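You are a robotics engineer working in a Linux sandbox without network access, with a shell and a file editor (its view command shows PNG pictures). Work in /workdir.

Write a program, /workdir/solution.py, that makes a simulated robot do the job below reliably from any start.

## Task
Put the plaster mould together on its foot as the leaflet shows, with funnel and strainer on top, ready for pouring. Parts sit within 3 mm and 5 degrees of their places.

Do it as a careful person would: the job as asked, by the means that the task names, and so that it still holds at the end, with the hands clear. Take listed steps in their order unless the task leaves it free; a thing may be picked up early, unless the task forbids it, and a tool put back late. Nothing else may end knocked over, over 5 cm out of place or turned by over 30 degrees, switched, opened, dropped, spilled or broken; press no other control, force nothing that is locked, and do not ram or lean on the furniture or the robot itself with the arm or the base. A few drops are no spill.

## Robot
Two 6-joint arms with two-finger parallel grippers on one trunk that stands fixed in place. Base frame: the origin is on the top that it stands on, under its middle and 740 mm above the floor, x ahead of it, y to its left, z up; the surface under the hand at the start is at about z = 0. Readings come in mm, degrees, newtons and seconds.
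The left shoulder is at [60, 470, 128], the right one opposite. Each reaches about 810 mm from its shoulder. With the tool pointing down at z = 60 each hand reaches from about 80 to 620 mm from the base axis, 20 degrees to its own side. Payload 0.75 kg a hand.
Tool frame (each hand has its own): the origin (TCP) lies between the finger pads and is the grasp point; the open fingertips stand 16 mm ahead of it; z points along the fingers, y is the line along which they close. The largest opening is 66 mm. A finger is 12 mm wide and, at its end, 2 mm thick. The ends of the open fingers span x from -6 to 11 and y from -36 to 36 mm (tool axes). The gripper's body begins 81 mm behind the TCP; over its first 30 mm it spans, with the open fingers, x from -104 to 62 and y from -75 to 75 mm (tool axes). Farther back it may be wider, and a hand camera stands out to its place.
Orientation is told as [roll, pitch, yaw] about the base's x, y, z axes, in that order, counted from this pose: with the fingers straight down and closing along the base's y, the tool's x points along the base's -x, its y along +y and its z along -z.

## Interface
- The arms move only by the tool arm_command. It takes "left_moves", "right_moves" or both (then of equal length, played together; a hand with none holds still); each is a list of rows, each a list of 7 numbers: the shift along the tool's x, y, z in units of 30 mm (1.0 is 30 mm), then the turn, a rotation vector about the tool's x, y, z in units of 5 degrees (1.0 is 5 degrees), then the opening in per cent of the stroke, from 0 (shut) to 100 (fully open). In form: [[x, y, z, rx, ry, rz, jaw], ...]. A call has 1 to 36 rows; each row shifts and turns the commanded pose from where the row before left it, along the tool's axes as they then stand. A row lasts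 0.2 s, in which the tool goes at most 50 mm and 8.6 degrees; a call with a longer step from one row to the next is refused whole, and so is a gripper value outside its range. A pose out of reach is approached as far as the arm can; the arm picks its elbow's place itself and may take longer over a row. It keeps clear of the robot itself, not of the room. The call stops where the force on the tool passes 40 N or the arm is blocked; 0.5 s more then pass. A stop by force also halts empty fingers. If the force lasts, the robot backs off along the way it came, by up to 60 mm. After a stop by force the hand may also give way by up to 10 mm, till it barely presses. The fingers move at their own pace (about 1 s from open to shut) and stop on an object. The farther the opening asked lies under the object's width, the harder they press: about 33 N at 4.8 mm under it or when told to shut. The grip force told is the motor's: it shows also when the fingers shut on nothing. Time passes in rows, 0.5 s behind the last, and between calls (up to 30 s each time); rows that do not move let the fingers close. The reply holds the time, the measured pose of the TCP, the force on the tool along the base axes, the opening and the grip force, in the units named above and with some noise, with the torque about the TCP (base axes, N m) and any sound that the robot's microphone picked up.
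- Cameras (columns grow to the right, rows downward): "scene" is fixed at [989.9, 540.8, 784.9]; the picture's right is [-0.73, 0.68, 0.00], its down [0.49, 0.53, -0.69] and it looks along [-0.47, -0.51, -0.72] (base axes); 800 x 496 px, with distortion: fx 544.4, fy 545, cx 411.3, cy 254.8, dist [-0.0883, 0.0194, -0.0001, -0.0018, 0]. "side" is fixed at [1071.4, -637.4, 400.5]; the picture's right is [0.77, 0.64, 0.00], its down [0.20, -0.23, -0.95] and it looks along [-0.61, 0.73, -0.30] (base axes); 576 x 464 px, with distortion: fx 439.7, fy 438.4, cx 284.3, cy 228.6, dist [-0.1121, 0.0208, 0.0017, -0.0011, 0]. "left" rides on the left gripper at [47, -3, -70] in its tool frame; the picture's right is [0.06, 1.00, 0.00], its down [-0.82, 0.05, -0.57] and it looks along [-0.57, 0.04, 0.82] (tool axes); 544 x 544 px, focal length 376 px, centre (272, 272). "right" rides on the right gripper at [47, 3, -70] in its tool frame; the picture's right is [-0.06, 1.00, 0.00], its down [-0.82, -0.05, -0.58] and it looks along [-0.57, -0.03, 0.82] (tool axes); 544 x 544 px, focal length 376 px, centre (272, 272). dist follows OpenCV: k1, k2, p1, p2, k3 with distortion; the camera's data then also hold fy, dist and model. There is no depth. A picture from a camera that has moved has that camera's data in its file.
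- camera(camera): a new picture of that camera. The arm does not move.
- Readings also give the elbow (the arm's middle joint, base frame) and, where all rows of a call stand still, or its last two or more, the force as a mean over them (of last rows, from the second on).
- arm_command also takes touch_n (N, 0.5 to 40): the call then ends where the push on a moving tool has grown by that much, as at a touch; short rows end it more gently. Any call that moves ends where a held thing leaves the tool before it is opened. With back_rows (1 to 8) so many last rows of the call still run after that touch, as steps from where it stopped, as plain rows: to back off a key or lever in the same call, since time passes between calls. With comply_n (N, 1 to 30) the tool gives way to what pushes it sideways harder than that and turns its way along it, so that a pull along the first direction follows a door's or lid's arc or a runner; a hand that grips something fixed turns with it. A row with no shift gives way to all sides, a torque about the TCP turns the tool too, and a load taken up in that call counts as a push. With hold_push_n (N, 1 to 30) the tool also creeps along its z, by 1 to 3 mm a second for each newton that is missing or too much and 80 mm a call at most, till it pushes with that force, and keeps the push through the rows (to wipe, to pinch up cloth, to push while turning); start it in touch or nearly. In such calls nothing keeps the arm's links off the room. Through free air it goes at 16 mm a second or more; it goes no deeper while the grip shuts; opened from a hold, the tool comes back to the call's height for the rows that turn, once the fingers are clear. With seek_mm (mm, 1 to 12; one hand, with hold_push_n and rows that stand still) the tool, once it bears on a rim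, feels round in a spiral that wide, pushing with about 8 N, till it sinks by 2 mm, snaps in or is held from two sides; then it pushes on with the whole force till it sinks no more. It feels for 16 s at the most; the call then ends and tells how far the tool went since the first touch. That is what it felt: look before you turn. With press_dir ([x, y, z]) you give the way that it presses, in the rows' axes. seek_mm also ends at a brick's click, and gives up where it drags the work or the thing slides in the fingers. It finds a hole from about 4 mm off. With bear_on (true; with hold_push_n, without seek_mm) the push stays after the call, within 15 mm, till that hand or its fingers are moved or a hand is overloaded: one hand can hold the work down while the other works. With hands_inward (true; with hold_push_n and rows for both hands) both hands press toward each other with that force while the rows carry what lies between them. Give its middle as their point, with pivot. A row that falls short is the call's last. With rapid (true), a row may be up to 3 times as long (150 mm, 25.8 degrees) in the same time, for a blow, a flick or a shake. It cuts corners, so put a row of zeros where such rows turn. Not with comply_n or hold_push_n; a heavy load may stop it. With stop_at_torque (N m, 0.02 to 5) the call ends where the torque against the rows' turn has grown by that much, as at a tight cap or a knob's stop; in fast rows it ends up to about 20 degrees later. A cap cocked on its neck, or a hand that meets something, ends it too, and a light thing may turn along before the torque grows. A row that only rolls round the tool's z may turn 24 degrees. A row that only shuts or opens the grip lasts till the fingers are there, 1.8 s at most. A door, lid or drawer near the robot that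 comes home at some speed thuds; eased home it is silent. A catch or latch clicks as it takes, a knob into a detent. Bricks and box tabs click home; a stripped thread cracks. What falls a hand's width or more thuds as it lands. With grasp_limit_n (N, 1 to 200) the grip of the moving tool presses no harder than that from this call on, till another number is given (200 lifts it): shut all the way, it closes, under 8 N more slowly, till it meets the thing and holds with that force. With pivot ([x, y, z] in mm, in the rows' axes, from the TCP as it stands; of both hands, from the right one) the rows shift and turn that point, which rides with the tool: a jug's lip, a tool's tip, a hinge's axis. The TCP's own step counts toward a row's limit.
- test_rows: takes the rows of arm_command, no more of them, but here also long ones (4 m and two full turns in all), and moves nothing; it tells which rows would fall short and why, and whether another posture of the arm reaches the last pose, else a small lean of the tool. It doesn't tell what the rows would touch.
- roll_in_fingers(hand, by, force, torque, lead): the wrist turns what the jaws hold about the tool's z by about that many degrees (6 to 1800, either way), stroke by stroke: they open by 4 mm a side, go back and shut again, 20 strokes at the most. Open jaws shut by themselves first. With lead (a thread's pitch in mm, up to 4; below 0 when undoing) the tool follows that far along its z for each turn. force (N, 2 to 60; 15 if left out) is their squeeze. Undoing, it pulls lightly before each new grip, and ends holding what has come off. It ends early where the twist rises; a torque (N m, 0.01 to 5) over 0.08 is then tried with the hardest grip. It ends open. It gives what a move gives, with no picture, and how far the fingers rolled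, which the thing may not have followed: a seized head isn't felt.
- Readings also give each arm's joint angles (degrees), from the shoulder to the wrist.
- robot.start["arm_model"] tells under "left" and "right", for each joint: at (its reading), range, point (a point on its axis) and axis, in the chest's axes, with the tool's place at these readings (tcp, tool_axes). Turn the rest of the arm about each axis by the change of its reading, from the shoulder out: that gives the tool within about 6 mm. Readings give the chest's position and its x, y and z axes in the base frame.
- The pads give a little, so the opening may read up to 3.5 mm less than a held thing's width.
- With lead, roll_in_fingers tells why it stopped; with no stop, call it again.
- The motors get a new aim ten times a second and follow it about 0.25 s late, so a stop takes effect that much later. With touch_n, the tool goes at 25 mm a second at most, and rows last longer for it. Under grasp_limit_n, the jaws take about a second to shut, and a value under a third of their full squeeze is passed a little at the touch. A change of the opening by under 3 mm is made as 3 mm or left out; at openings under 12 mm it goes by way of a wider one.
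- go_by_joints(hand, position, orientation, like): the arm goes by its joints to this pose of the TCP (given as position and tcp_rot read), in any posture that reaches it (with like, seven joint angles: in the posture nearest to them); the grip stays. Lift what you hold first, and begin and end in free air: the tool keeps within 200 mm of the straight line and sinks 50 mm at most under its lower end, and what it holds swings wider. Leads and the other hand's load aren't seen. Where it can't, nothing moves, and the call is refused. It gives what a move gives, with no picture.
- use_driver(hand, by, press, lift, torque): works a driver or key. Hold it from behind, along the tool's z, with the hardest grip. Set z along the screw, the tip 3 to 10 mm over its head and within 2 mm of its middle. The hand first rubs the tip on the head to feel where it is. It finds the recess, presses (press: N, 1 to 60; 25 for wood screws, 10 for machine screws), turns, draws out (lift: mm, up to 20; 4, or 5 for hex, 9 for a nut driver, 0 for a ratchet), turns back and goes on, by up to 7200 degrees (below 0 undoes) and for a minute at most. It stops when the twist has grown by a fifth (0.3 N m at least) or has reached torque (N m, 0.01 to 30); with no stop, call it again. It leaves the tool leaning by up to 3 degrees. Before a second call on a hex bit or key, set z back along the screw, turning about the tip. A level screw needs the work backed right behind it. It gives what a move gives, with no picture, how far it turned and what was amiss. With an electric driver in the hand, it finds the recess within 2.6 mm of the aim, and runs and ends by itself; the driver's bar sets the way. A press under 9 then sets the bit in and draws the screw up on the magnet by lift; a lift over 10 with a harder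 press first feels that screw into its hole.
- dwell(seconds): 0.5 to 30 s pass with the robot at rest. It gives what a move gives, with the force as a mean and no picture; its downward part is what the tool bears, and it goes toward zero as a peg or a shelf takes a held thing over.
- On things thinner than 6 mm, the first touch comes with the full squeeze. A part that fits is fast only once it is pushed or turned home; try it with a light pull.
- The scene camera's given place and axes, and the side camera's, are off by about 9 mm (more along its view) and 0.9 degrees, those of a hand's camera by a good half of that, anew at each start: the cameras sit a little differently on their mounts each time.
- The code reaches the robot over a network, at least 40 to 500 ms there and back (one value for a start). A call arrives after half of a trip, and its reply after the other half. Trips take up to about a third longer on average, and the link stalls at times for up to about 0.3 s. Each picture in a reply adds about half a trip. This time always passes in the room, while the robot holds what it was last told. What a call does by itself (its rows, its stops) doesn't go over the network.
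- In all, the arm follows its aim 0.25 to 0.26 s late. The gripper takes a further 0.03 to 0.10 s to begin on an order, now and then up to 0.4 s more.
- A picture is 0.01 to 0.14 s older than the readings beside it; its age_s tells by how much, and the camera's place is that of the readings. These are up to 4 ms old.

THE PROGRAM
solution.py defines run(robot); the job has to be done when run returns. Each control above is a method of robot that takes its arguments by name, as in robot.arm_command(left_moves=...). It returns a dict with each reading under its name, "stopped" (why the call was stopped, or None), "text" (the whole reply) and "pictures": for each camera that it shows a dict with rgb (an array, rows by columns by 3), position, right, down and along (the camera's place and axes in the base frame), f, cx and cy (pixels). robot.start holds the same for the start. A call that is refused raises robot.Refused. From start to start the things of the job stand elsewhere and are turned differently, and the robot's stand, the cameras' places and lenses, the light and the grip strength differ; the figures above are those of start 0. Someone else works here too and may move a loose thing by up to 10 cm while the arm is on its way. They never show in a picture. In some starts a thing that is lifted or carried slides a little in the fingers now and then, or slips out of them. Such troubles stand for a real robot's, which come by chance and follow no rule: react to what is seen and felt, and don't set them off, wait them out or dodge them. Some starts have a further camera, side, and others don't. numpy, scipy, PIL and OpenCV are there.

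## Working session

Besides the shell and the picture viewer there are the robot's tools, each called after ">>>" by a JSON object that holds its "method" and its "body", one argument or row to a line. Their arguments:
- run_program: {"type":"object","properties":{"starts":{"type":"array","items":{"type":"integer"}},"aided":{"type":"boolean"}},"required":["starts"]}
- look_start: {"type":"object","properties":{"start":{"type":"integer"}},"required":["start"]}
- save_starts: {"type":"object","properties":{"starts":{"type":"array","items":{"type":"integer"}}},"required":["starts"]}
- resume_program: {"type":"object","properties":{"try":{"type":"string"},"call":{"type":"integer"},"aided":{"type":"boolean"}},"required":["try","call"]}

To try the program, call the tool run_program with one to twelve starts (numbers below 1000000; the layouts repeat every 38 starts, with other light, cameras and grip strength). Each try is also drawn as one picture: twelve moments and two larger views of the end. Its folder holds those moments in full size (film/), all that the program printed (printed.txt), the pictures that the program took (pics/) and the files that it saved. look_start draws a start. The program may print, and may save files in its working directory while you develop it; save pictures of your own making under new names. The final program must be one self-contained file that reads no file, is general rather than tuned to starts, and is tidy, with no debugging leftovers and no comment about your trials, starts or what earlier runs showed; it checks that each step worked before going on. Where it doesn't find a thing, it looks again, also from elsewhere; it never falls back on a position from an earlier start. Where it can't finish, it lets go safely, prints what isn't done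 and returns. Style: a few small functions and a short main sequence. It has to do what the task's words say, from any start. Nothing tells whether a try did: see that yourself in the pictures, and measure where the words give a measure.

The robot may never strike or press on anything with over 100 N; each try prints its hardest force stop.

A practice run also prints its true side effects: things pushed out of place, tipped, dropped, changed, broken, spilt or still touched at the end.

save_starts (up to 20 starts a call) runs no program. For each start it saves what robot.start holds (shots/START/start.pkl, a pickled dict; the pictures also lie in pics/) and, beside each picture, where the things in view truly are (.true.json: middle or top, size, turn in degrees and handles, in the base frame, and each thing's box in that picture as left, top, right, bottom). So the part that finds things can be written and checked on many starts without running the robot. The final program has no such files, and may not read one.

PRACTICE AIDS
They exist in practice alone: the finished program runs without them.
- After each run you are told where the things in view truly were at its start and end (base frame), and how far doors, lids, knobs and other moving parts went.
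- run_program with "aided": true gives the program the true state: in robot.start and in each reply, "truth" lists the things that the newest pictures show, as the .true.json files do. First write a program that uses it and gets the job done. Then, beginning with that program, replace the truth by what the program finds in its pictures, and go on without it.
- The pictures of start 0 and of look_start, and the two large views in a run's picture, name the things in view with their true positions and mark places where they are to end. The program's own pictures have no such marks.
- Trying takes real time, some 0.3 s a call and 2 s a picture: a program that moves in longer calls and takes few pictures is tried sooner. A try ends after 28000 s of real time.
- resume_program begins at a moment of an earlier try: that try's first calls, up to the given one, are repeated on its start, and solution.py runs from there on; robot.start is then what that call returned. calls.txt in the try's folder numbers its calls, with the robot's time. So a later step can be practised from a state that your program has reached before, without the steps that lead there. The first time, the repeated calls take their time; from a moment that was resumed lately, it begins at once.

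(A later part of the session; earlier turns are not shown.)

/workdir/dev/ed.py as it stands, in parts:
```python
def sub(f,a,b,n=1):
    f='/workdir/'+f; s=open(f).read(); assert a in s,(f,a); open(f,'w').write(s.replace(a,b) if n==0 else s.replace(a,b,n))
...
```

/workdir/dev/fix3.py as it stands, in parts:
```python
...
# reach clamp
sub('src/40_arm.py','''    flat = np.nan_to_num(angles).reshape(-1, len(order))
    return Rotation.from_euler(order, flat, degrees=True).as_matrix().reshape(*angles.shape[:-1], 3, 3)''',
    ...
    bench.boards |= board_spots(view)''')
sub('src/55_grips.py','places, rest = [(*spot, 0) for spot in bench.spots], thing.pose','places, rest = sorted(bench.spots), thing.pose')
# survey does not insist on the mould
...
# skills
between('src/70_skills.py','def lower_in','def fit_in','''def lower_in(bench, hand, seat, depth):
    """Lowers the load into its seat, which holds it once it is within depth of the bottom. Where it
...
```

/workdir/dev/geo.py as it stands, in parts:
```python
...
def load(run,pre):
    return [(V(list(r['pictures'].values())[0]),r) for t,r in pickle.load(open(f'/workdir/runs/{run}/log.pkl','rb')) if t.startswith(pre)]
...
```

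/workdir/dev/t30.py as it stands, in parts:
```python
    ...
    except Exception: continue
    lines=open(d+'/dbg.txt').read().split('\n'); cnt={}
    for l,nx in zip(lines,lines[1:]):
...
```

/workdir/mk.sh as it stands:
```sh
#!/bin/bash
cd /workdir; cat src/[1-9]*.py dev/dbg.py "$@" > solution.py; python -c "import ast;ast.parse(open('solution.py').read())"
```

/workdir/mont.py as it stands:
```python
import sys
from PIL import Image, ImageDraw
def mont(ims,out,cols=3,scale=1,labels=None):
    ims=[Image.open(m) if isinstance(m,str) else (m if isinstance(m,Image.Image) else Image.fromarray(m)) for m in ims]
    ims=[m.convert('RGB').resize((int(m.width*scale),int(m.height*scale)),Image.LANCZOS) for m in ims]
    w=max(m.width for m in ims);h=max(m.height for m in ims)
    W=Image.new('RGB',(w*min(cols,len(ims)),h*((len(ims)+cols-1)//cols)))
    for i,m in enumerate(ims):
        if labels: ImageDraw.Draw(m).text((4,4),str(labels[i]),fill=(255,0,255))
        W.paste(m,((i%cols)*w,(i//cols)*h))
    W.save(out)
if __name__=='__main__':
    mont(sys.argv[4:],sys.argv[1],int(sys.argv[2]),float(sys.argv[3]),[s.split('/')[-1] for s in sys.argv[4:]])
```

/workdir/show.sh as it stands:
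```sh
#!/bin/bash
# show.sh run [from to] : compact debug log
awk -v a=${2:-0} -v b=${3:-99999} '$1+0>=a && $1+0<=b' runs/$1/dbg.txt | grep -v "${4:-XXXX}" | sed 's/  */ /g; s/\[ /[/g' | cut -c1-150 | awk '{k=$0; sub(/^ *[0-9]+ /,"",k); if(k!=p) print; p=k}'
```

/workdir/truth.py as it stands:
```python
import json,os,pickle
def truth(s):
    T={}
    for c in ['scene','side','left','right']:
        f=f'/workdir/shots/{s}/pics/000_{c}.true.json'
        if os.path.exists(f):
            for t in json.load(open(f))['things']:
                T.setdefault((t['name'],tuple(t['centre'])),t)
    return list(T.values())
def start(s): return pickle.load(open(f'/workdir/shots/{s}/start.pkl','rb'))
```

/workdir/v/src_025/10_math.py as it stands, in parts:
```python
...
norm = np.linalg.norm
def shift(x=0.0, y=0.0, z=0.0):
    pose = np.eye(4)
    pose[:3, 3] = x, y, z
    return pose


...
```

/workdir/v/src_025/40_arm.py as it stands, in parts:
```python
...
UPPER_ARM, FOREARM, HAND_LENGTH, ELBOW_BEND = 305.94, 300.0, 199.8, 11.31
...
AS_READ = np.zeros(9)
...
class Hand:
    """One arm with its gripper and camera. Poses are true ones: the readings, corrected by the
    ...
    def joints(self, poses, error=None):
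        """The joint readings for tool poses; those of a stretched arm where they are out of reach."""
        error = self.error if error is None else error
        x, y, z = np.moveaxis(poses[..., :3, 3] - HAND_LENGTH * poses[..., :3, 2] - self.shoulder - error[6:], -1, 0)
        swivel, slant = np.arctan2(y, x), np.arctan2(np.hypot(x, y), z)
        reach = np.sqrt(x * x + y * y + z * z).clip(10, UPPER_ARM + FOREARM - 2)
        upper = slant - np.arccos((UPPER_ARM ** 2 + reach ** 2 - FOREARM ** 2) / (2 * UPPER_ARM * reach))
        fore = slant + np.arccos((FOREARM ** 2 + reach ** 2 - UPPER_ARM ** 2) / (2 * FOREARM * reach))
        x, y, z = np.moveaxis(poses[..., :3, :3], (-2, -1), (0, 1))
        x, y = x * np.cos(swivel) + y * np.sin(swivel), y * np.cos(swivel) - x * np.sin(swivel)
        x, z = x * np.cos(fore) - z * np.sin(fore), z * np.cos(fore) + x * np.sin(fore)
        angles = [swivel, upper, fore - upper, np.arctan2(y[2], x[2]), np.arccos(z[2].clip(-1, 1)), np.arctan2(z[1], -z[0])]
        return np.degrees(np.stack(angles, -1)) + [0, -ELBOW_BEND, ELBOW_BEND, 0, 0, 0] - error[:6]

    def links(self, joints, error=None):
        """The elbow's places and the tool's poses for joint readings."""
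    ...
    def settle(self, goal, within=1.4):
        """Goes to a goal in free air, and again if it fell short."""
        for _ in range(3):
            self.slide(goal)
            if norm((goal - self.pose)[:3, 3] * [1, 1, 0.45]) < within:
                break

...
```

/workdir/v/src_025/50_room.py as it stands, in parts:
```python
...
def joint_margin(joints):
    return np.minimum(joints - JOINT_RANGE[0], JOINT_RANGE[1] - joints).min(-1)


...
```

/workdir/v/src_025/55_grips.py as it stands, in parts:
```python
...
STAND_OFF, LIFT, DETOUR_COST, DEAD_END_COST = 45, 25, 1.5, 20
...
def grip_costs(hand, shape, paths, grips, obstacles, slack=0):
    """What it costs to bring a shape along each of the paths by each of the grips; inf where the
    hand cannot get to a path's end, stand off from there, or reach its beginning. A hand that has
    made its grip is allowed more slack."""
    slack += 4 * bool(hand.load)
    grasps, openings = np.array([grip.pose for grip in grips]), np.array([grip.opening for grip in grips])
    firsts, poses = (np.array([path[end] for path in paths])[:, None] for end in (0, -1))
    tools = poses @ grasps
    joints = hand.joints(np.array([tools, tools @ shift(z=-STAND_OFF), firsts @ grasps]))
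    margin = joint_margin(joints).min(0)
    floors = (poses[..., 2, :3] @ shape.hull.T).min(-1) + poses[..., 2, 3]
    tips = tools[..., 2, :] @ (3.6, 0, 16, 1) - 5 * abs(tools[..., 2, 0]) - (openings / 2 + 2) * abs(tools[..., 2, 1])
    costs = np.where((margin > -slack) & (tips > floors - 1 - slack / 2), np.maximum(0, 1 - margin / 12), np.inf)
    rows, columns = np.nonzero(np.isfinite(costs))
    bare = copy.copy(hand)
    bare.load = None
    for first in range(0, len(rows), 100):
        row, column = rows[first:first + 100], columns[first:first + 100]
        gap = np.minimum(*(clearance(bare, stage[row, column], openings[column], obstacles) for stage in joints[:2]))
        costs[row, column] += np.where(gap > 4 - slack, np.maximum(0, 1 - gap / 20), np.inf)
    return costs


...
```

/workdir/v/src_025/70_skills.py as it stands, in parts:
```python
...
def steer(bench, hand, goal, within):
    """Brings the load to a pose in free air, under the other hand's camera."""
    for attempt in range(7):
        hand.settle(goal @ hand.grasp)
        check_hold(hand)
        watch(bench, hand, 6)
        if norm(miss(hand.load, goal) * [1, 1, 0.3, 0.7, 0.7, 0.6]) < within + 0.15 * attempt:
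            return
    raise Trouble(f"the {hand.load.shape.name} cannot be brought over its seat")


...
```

```bash
cd /workdir/dev; cat mv2.py; python mv2.py 025_start80 86 125; cd ..; ./show.sh 025_start80 165 214 "survey" | cut -c1-140;  R=runs/025_start80; python mont.py v/m.png 3 0.6 $R/d034_sight.jpg $R/d035_sight.jpg $R/d036_sight.jpg $R/d037_sight.jpg $R/d038_sight.jpg $R/d041_sight.jpg
```

```text
from lib import *
M=pickle.load(open(f'../runs/{sys.argv[1]}/moves.pkl','rb'));a,b=map(int,sys.argv[2:4])
class R: pass
r=R(); r.start=start(0); H={s:Hand(r,s) for s in('left','right')}
np.set_printoptions(precision=1)
for m in M:
    if a<=m['call']<=b:
        h=H[m['side']]; P=[h.links(q,m['error'])[1][:3,3] for q in (m['q0'],m['path'][-1],m['got'])]
        print(m['call'],m['side'][0],len(m['path']),'dq',m['path'][-1]-m['q0'],'missq',m['got']-m['path'][-1],'want',P[1]-P[0],'miss',P[2]-P[1],'F',np.round(m['F']))
88 r 7 dq [ -5.1  11.6 -20.7   7.8   8.8  -7.2] missq [ 0.1  0.3  0.1 -0.3  0.1  0.1] want [38.8 12.5 -8.7] miss [-0.2 -0.8 -3.1] F [-13. -17.  -6.]
89 r 3 dq [-0.1 -0.3 -0.1  0.3 -0.1 -0.1] missq [ 0.   0.3 -0.9  0.2  0.4 -0.1] want [0.2 0.8 3.1] miss [-0.2  1.5  1.5] F [ 6.  8. -3.]
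90 r 3 dq [-0.  -0.3  0.9 -0.2 -0.4  0.1] missq [ 0.   0.1  0.3 -0.  -0.1  0.1] want [ 0.2 -1.5 -1.5] miss [-0.4 -0.2 -3. ] F [16. 21.  0.]
92 r 4 dq [ -0.4  10.6 -20.3   0.4  11.   -3.6] missq [ 0.  -0.4  0.5  0.  -0.2  0.1] want [ 9.3  9.3 -1. ] miss [-0.4 -0.2  1.5] F [-4. -6. -1.]
93 r 3 dq [-0.   0.4 -0.5 -0.   0.2 -0.1] missq [ 0.   0.4  0.5  0.1 -0.7  0.2] want [ 0.4  0.2 -1.5] miss [ 0.7  1.2 -6.8] F [ 3.  3. -2.]
94 r 3 dq [-0.  -0.4 -0.5 -0.1  0.7 -0.2] missq [-0.  -0.2  0.5 -0.1 -0.1 -0.1] want [-0.7 -1.2  6.8] miss [-0.2 -0.7  0.1] F [ 2.  1. -6.]
96 r 9 dq [ 0.  -1.8  7.2  0.3 -5.3  1.8] missq [-0.   0.2 -2.7 -0.2  1.9 -0.7] want [  0.5   1.5 -18.9] miss [ 0.7 -0.2 12.8] F [12. 16.  8.]
98 r 3 dq [ 0.1  2.3 -4.9 -0.2  3.1 -0.4] missq [-0.1 -0.2  0.5 -0.1  0.2  0. ] want [-0.5  0.5  2.6] miss [-0.  -2.2 -0.5] F [ 3.  4. -2.]
99 r 3 dq [ 0.1  0.2 -0.5  0.1 -0.2 -0. ] missq [-0.1 -1.   0.5  0.3 -0.5  0.1] want [0.  2.2 0.5] miss [0.3 0.9 7.2] F [-5. -5. -1.]
100 r 3 dq [ 0.1  1.  -0.5 -0.3  0.5 -0.1] missq [ 0.   1.1  0.5 -0.  -0.6  0.5] want [-0.3 -0.9 -7.2] miss [  0.5   0.6 -13.9] F [ 6.  7. -6.]
102 r 4 dq [-0.1 -1.1 -0.5  0.2  1.1 -0.3] missq [ 0.  -0.5  0.5  0.   0.  -0.2] want [-1.4 -2.2 13.2] miss [-0.8 -0.7  2.1] F [ 1.  1. -7.]
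103 r 3 dq [-0.   0.5 -0.5 -0.  -0.   0.2] missq [ 0.  -0.1  0.5 -0.2 -0.4 -0.1] want [ 0.8  0.7 -2.1] miss [ 0.6  0.2 -0.7] F [-6. -8. -3.]
104 r 3 dq [-0.   0.1 -0.5  0.2  0.4  0.1] missq [ 0.  -1.9  0.5  0.1 -0.4  0.5] want [-0.6 -0.2  0.7] miss [-0.1  0.6 17.2] F [-1. -2.  6.]
106 r 3 dq [ 0.  -2.1  3.5  0.3 -3.5  0.9] missq [-0.1  2.  -3.5 -0.2  2.3 -1.2] want [2.3 4.1 4. ] miss [ 0.6 -0.9 -2.9] F [11. 14. -1.]
107 r 3 dq [ 0.1 -2.   3.5  0.2 -2.3  1.2] missq [-0.2  1.  -1.   0.   0.9 -0.4] want [-0.6  0.9  2.9] miss [ 0.5 -1.7 -5.5] F [ 6.  8. -4.]
108 r 3 dq [ 0.2 -1.   1.  -0.  -0.9  0.4] missq [-0.1  0.6 -3.5 -0.1  2.  -0.5] want [-0.5  1.7  5.5] miss [ 1.2 -1.  12.1] F [-2. -4. -3.]
110 r 4 dq [-1.1  1.8 -0.5  3.7  1.1  2.2] missq [ 0.1 -0.7  0.5 -0.  -0.4  0.2] want [ -2.2  -1.4 -18.9] miss [-0.1  0.6  4.7] F [-4. -4. -1.]
111 r 3 dq [-0.1  0.7 -0.5  0.   0.4 -0.2] missq [-0.1  1.6  0.5  0.  -0.2  0.3] want [ 0.1 -0.6 -4.7] miss [  0.4  -1.1 -19.2] F [ 7.  7. -6.]
112 r 5 dq [ 0.1 -1.6 -0.5 -0.   0.2 -0.3] missq [-0.  -0.7  0.5 -0.  -0.4  0.1] want [-0.4  1.1 19.2] miss [ 0.4 -0.   4.3] F [ 7.  8. -5.]
114 r 4 dq [-0.1  1.3 -0.5  0.7  0.5  0.8] missq [ 0.1 -0.5  0.5  0.  -0.4  0.2] want [ -1.4   0.5 -11.7] miss [-0.8  1.2  2.8] F [3. 2. 1.]
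115 r 3 dq [-0.1  0.5 -0.5 -0.   0.4 -0.2] missq [ 0.  -0.8  0.5  0.2 -0.4  0.1] want [ 0.8 -1.2 -2.8] miss [-0.5  1.   5.4] F [-1. -1. -0.]
116 r 3 dq [-0.   0.8 -0.5 -0.2  0.4 -0.1] missq [ 0.   1.4  0.5 -0.  -0.2  0.1] want [ 0.5 -1.  -5.4] miss [ -0.4  -0.4 -16.8] F [ 8.  9. -5.]
118 r 4 dq [-0.  -0.7 -0.5 -0.1  1.9 -1.9] missq [ 0.  -2.3  0.5 -0.1 -0.  -0.1] want [-3.3 -4.5  9.6] miss [-0.5 -0.9 20.8] F [-5. -5. -2.]
119 r 5 dq [-0.   2.3 -0.5  0.1  0.   0.1] missq [ 0.  -0.   0.5 -0.  -1.1  0.6] want [  0.5   0.9 -20.8] miss [ 1.8  2.  -2.1] F [11. 15.  3.]
120 r 4 dq [-0.   0.  -0.5  0.   1.1 -0.6] missq [-0.  -1.6  0.5  0.   0.7 -0.2] want [-1.8 -2.   2.1] miss [-2.2 -2.7 13.5] F [-4. -4. -2.]
122 r 4 dq [-0.1  1.2 -0.5 -0.  -0.6 -2.5] missq [ 0.1  0.1  0.5  0.1 -0.1 -0.1] want [ 2.7  1.6 -9.4] miss [-1.3  0.5 -3.6] F [-3. -4. -2.]
123 r 3 dq [-0.1 -0.1 -0.5 -0.1  0.1  0.1] missq [ 0.1 -0.2  0.5 -0.  -0.2 -0.2] want [ 1.3 -0.5  3.6] miss [-0.8  0.1 -0.9] F [ 2.  3. -7.]
124 r 3 dq [-0.1  0.2 -0.5  0.   0.2  0.2] missq [ 0.1  1.   0.5  0.  -0.3  0.3] want [ 0.8 -0.1  0.9] miss [ -0.4   0.4 -12.4] F [ 7.  8. -4.]
 166 sight 21 wall 0.78 moved [0.1 0.2 0.2 -0.1 0.1 -0. ] est-true [0.3 -0.2 0.5] yaw -0.1 truetilt 1
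 166 at [-9.3 11.3 39.5] yaw 119.9 tilt 0.2 w 30.8 trim [-0. -1. 0.8 -0.2 -0.6 0.1]
 168 sight 22 wall 0.85 moved [0.4 -0. 0.2 0.1 -0.2 -0.2] est-true [-0.1 -1.1 0.3] yaw -0.4 truetilt 1
 168 at [0.2 1.5 37.3] yaw 119.6 tilt 0.2 w 30.8 trim [0. -1.1 0.9 -0.3 -0.6 0. ]
 170 sight 23 wall 0.80 moved [-0.6 0.3 0.5 0.4 0.1 0.8] est-true [-0.3 -0.4 0.4] yaw 0.3 truetilt 1
 170 at [1.7 0.8 24.3] yaw 120.3 tilt 1.0 w 30.8 trim [0. -1.1 0.9 -0.3 -0.6 0. ]
 173 sight 24 wall 0.82 moved [-0.1 -0.1 -0.4 0. 0. 0. ] est-true [-0.4 -0. 0.1] yaw 0.2 truetilt 1
 173 at [1.6 -0.2 21.2] yaw 120.2 tilt 0.7 w 30.8 trim [0. -1.1 0.9 -0.3 -0.6 0. ]
 176 jaw right 45 -> 44.7
 178 built wall [1.2 -0.8 20. ] yaw 120.0 tilt 0.0 0.80 494 est-true [-0.3 -0.3 -0.1] yaw 1.0 truetilt 0 
 178 PLAN wall seat right cost 2.48 grip az 4 lean 24 goal [473.9 -21. 20. ] yaw -120.0 tilt 0.0 call 72
 184 sight 27 wall 0.85 moved [0.2 -2.7 -0.1 0.3 0.1 1.4] est-true [-0.9 0.2 -0.9] yaw 1.1 truetilt 0
 186 sight 28 wall 0.84 moved [-0.1 -0. -0. -0.2 0.2 0. ] est-true [-1. 0.2 -0.9] yaw 1.1 truetilt 0
 188 sight 29 wall 0.90 moved [0.1 -0.2 -0.1 -0.3 -0.1 -0. ] est-true [-0.9 -0. -1.1] yaw 1.1 truetilt 0
 191 jaw right 0 -> 32.3
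 193 sight 30 wall 0.90 moved [0.5 0.4 -0.1 0.1 -0.3 2. ] est-true [-0.4 0.6 -1.7] yaw 1.2 truetilt 1
 193 PLAN wall seat right cost 1.75 grip az 4 lean 24 goal [473.9 -21. 20. ] yaw -120.0 tilt 0.0 call 81
 213 locate 31 left [-0.7 -0.1 0.7 4. 0.8 0.1 4.5 -18. 0.8] [0.73, 0.8]
 213 sight 32 wall 0.79 moved [6.8 -1.5 0.8 -2.6 -6.2 1.5] est-true [1.7 -0.6 0.2] yaw 0.5 truetilt 8
 213 at [-39.1 -27.1 49.9] yaw -118.5 tilt 7.3 w 31.7 trim [0. -0.4 0.6 -0.3 0.1 -0. ]
```

```bash
cd /workdir/dev; cat > /tmp/a.py <<'E'
import sys; sys.path.insert(0,'.')
from lib import *
class R: pass
r=R(); r.start=start(0); H={s:Hand(r,s) for s in('left','right')}
print([(j['range']) for j in [dict(range=x) for x in r.start['arm_model']['right']['range']]])
rows=[]
for f in sorted(glob.glob('../runs/02[1-5]*/moves.pkl')):
    for m in pickle.load(open(f,'rb')):
        h=H[m['side']]; P=[h.links(q,m['error'])[1][:3,3] for q in (m['path'][-1],m['got'])]
        aim=h.joints(m['aim'],AS_READ)
        rows.append([*m['path'][-1],norm(P[1]-P[0]),aim[2],m['got'][2],m['error'][2]])
        if '025_start80' in f and 86<m['call']<112: print(m['call'],m['path'][-1],'aim3 %.1f got3 %.1f'%(aim[2],m['got'][2]),m['q'],'miss %.1f'%norm(P[1]-P[0]))
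A=np.array(rows)
for j,edges in ((2,[0,20,25,30,33,36,39,42,46,50,60,80,120,140,150,170]),(4,[0,8,12,16,20,30,100,110,115,118,121,130])):
  for lo,hi in zip(edges,edges[1:]):
    m=(A[:,j]>=lo)&(A[:,j]<hi)
    if m.any(): print(j,lo,hi,m.sum(),np.percentile(A[m,6],[50,90,99]))
E
python /tmp/a.py
```

```text
[[-175.0, 175.0], [-104.0, 70.0], [0.0, 0.0], [2.0, 178.0], [-175.0, 175.0], [-105.0, 126.0], [-175.0, 175.0]]
88 [  52.9    45.43   40.2   -17.63   91.7  -108.18] aim3 40.7 got3 40.3 [  53.    45.8    0.    40.3  -17.9   91.8 -108.2] miss 3.2
89 [  52.9    45.43   40.2   -17.63   91.7  -108.18] aim3 40.6 got3 39.3 [  52.9   45.8    0.    39.3  -17.5   92.1 -108.3] miss 2.2
90 [  52.9    45.43   40.2   -17.63   91.7  -108.18] aim3 41.6 got3 40.5 [  52.9   45.7    0.    40.4  -17.7   91.6 -108.1] miss 3.0
92 [  52.56   56.22   20.15  -17.29  102.57 -111.69] aim3 21.0 got3 20.6 [  52.6   59.2    0.    14.   -17.5  105.5 -112.6] miss 1.6
93 [  52.56   56.22   20.15  -17.29  102.57 -111.69] aim3 20.8 got3 20.6 [  52.6   60.1    0.    13.6  -17.5  105.2 -112.6] miss 6.9
94 [  52.56   56.22   20.15  -17.29  102.57 -111.69] aim3 20.7 got3 20.6 [  52.5   59.3    0.    14.   -17.6  105.6 -112.8] miss 0.7
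96 [  52.57   54.15   27.84  -17.05   97.22 -109.97] aim3 28.6 got3 25.1 [  52.6   54.4    0.    25.   -17.3   99.  -110.7] miss 12.8
98 [  52.62   56.57   20.15  -17.38  102.22 -111.14] aim3 20.6 got3 20.6 [  52.6   59.6    0.    14.2  -17.8  105.4 -112.1] miss 2.3
99 [  52.62   56.57   20.15  -17.38  102.22 -111.14] aim3 20.6 got3 20.6 [  52.6   59.     0.    13.8  -17.4  104.9 -112.1] miss 7.2
100 [  52.62   56.57   20.15  -17.38  102.22 -111.14] aim3 20.6 got3 20.6 [  52.6   61.1    0.    13.8  -17.6  104.8 -111.7] miss 13.9
102 [  52.54   56.61   20.15  -17.19  102.74 -110.96] aim3 20.6 got3 20.6 [  52.5   59.     0.    14.9  -17.4  105.5 -112. ] miss 2.4
103 [  52.54   56.61   20.15  -17.19  102.74 -110.96] aim3 20.6 got3 20.6 [  52.6   58.3    0.    17.   -17.6  104.  -111.6] miss 1.0
104 [  52.54   56.61   20.15  -17.19  102.74 -110.96] aim3 20.6 got3 20.6 [  52.5   58.8    0.    12.4  -17.4  106.2 -111.8] miss 17.2
106 [  52.56   52.56   24.08  -16.76   98.78 -109.56] aim3 24.3 got3 20.6 [  52.5   55.7    0.    18.6  -17.1  102.  -111.1] miss 3.1
107 [  52.56   52.56   24.08  -16.76   98.78 -109.56] aim3 24.7 got3 23.1 [  52.4   53.8    0.    22.8  -16.8   99.8 -110.1] miss 5.8
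108 [  52.56   52.56   24.08  -16.76   98.78 -109.56] aim3 25.1 got3 20.6 [  52.4   55.2    0.    16.6  -17.   102.7 -110.7] miss 12.2
110 [  51.3    54.91   20.15  -13.24  101.92 -107.89] aim3 21.0 got3 20.6 [  51.4   57.7    0.    13.8  -13.5  104.8 -108.6] miss 4.7
111 [  51.3    54.91   20.15  -13.24  101.92 -107.89] aim3 20.8 got3 20.6 [  51.2   59.7    0.    14.4  -13.4  104.7 -108.3] miss 19.3
2 20 25 32 [ 3.8  16.49 20.33]
2 25 30 20 [ 2.39  3.5  11.26]
2 30 33 24 [2.38 4.57 5.76]
2 33 36 46 [2.99 6.19 7.85]
2 36 39 51 [2.55 5.69 8.57]
2 39 42 117 [ 2.23  5.58 13.29]
2 42 46 210 [2.59 5.43 8.5 ]
2 46 50 261 [ 2.5   6.08 12.28]
2 50 60 907 [ 2.12  5.53 12.47]
2 60 80 765 [ 2.2   6.25 10.71]
2 80 120 1002 [2.83 6.89 9.97]
2 120 140 83 [1.88 4.5  7.51]
2 140 150 39 [2.16 4.47 6.44]
2 150 170 17 [2.24 4.39 5.27]
4 16 20 1 [1.71 1.71 1.71]
4 20 30 103 [2.09 4.71 8.68]
4 30 100 3301 [ 2.36  6.21 11.08]
4 100 110 160 [ 2.96  6.75 18.05]
4 110 115 9 [3.76 5.74 5.96]
```

```bash
cd /workdir; cat > /tmp/e1.py <<'E'
import sys; sys.path.insert(0,'dev')
from ed import *
sub('src/40_arm.py','UPPER_ARM + FOREARM - 2)','UPPER_ARM + FOREARM - 5.5)')
sub('src/55_grips.py','''    hand cannot get to a path's end, stand off from there, or reach its beginning. A hand that has
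    made its grip is allowed more slack."""''','''    hand cannot follow a path, or has no room at its end. A hand that has made its grip is allowed
    more slack."""''')
sub('src/55_grips.py','''    firsts, poses = (np.array([path[end] for path in paths])[:, None] for end in (0, -1))
    tools = poses @ grasps
    joints = hand.joints(np.array([tools, tools @ shift(z=-STAND_OFF), firsts @ grasps]))
''','''    poses, *before = np.swapaxes(paths, 0, 1)[::-1, :, None]
    tools = poses @ grasps
    joints = hand.joints(np.array([tools, tools @ shift(z=-STAND_OFF), *(pose @ grasps for pose in before)]))
''')
sub('src/70_skills.py','''    for attempt in range(7):
        hand.settle(goal @ hand.grasp)
''','''    for attempt in range(7):
        if joint_margin(hand.joints(goal @ hand.grasp)) < -6:
            break
        hand.settle(goal @ hand.grasp)
''')
E
python /tmp/e1.py; cd dev; cat t9.py; time python t9.py 0 1 3 4 19 26 2>&1 | cut -c1-150 | tail -70
```

```text
from lib import *
class Rb: pass
for s in map(int,sys.argv[1:]):
    rb=Rb();rb.start=start(s);b=Bench(rb);T=tthings(truth(s),False);b.things=T
    b.built=[t for t in T if t.shape is FOOT];b.foot.pose=shift(*b.foot.pose[:3,3]);b.middle=b.foot.pose[1,3]
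    b.spots=[(x,y,0) for x in range(340,620,20) for y in range(-560,561,20) if abs(y-b.middle)<120]
    for h in b.hands:
        p=home(h);h.reading=dict(h.reading);h.reading[h.side+'_position']=p[:3,3];h.reading[h.side+'_tcp_rot']=Rotation.from_matrix(p[:3,:3]*[-1,1,-1]).as_euler('xyz',degrees=True)
    print(s,b.middle,end=': ')
    for st in STEPS:
        sh=st.shape
        P=paths_to(b,st);t=min([t for t in b.things if t.shape is sh and t not in b.built],key=lambda t:norm(t.pivot-b.foot.pivot));t0=time.time()
        try: r=plan(b,t,P);print(sh.name[:3],r.kind,r.hand.side[0],'%.1f'%r.cost,'' if r.kind=='seat' else r.path[-1][:3,3].round(),'%.0fs'%(time.time()-t0),end=' | ')
        except Trouble as e: print(e,end=' | ')
        t.pose=P[0][-1];t.step=st;b.built.append(t)
    print()
0 40.0: wal table r 2.3 [351. -68.   0.] 1s | wal table r 2.2 [410. -60.   0.] 1s | wal table r 3.2 [354. -75.   0.] 1s | hoo seat l 0.1  0s | col sea
1 90.0: wal table r 1.8 [330.  20.   0.] 5s | wal table r 1.9 [381.  -1.   0.] 3s | wal table r 2.6 [330. -20.   0.] 2s | hoo seat l 0.0  0s | col sea
3 -58.0: wal seat r 0.4  0s | wal seat r 0.4  0s | wal table r 3.0 [ 370. -160.    0.] 4s | hoo seat l 2.2  0s | col seat l 2.0  0s | fun air l 2.2 [4
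4 -10.0: wal seat r 2.0  0s | wal seat r 1.9  0s | wal table r 3.6 [ 370. -120.    0.] 2s | hoo seat l 0.7  0s | col seat l 1.4  0s | fun air l 2.9 [4
19 -13.0: wal seat r 1.9  0s | wal seat r 1.8  0s | wal table r 3.6 [ 370. -120.    0.] 2s | hoo table l 4.3 [580. 100.  -0.] 0s | col seat l 1.4  0s 
26 90.0: wal table r 1.8 [330.  20.   0.] 5s | wal table r 1.9 [381.  -1.   0.] 3s | wal table r 2.7 [330. -20.   0.] 2s | hoo seat l 0.0  0s | col se
real	1m25.951s
user	1m25.658s
sys	0m0.126s
```

```bash
cd /workdir; ./mk.sh; for f in runs/0{16,17,19,2}*/dbg.txt; do awk -v f=$f '/jaw (left|right) 0 ->/{g=$1} /PLAN/{p=$3" "$4} /left the tool|not in the fingers/ && /TROUBLE/{print f, p, "dt", $1-g, $0}' $f; done | sed 's/runs\///; s/\/dbg.txt//; s/  */ /g; s/TROUBLE//; s/the held thing left the tool/LEFT/' | cut -c1-110; ls -d runs/0{16,17,19,2}* | wc -l
```

```text
016_start10 wall seat dt 2 320  stopped in row 5 (right hand): LEFT call 131
016_start10 wall seat dt 9 369  stopped in row 8 (right hand): LEFT call 153
016_start10 wall table dt 3 418  stopped in row 5 (right hand): LEFT call 176
016_start10 wall table dt 0 462  the wall is not in the fingers call 198
016_start10 wall seat dt 9 562  stopped in row 5 (right hand): LEFT call 247
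016_start16 wall table dt 3 243  stopped in row 5 (right hand): LEFT call 89
016_start31 strainer seat dt 16 621  stopped in row 17 (left hand): LEFT call 251
019_start16 hoop seat dt 6 729  stopped in row 2 (left hand): LEFT call 303
019_start16 strainer seat dt 3 1058  stopped in row 5 (left hand): LEFT call 437
019_start19 wall air dt 0 286  the wall is not in the fingers call 120
019_start19 wall air dt 0 339  the wall is not in the fingers call 145
019_start19 wall air dt 0 416  the wall is not in the fingers call 172
019_start19 wall air dt 0 484  the wall is not in the fingers call 198
019_start19 wall air dt 0 559  the wall is not in the fingers call 225
019_start19 wall air dt 0 646  the wall is not in the fingers call 253
019_start19 wall air dt 0 760  the wall is not in the fingers call 302
019_start19 wall air dt 0 833  the wall is not in the fingers call 329
019_start2 wall table dt 2 202  stopped in row 5 (right hand): LEFT call 74
019_start34 wall table dt 3 309  stopped in row 10 (right hand): LEFT call 120
019_start34 wall seat dt 3 428  stopped in row 1 (left hand): LEFT call 168
020_start6 wall table dt 4 1259  stopped in row 5 (right hand): LEFT call 621
020_start7 wall seat dt 7 82  stopped in row 23 (right hand): LEFT call 26
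020_start7 wall seat dt 4 249  stopped in row 6 (right hand): LEFT call 109
020_start7 wall table dt 4 738  stopped in row 5 (right hand): LEFT call 364
020_start7 wall table dt 4 1392  stopped in row 1 (right hand): LEFT call 694
020_start7 wall table dt 4 1470  stopped in row 1 (right hand): LEFT call 729
020_start7 wall table dt 2 1626  stopped in row 5 (right hand): LEFT call 802
020_start7 wall table dt 3 3447  stopped in row 5 (right hand): LEFT call 1809
020_start7 wall table dt 2 5153  stopped in row 5 (right hand): LEFT call 2707
020_start7 wall table dt 3 5154  the wall is not in the fingers call 2708
021_start6 wall table dt 2 206  stopped in row 5 (right hand): LEFT call 84
022_start8 wall seat dt 4 183  stopped in row 6 (right hand): LEFT call 66
022_start8 strainer seat dt 2 581  stopped in row 5 (left hand): LEFT call 251
024_start30 strainer seat dt 2 754  stopped in row 5 (left hand): LEFT call 271
48
```

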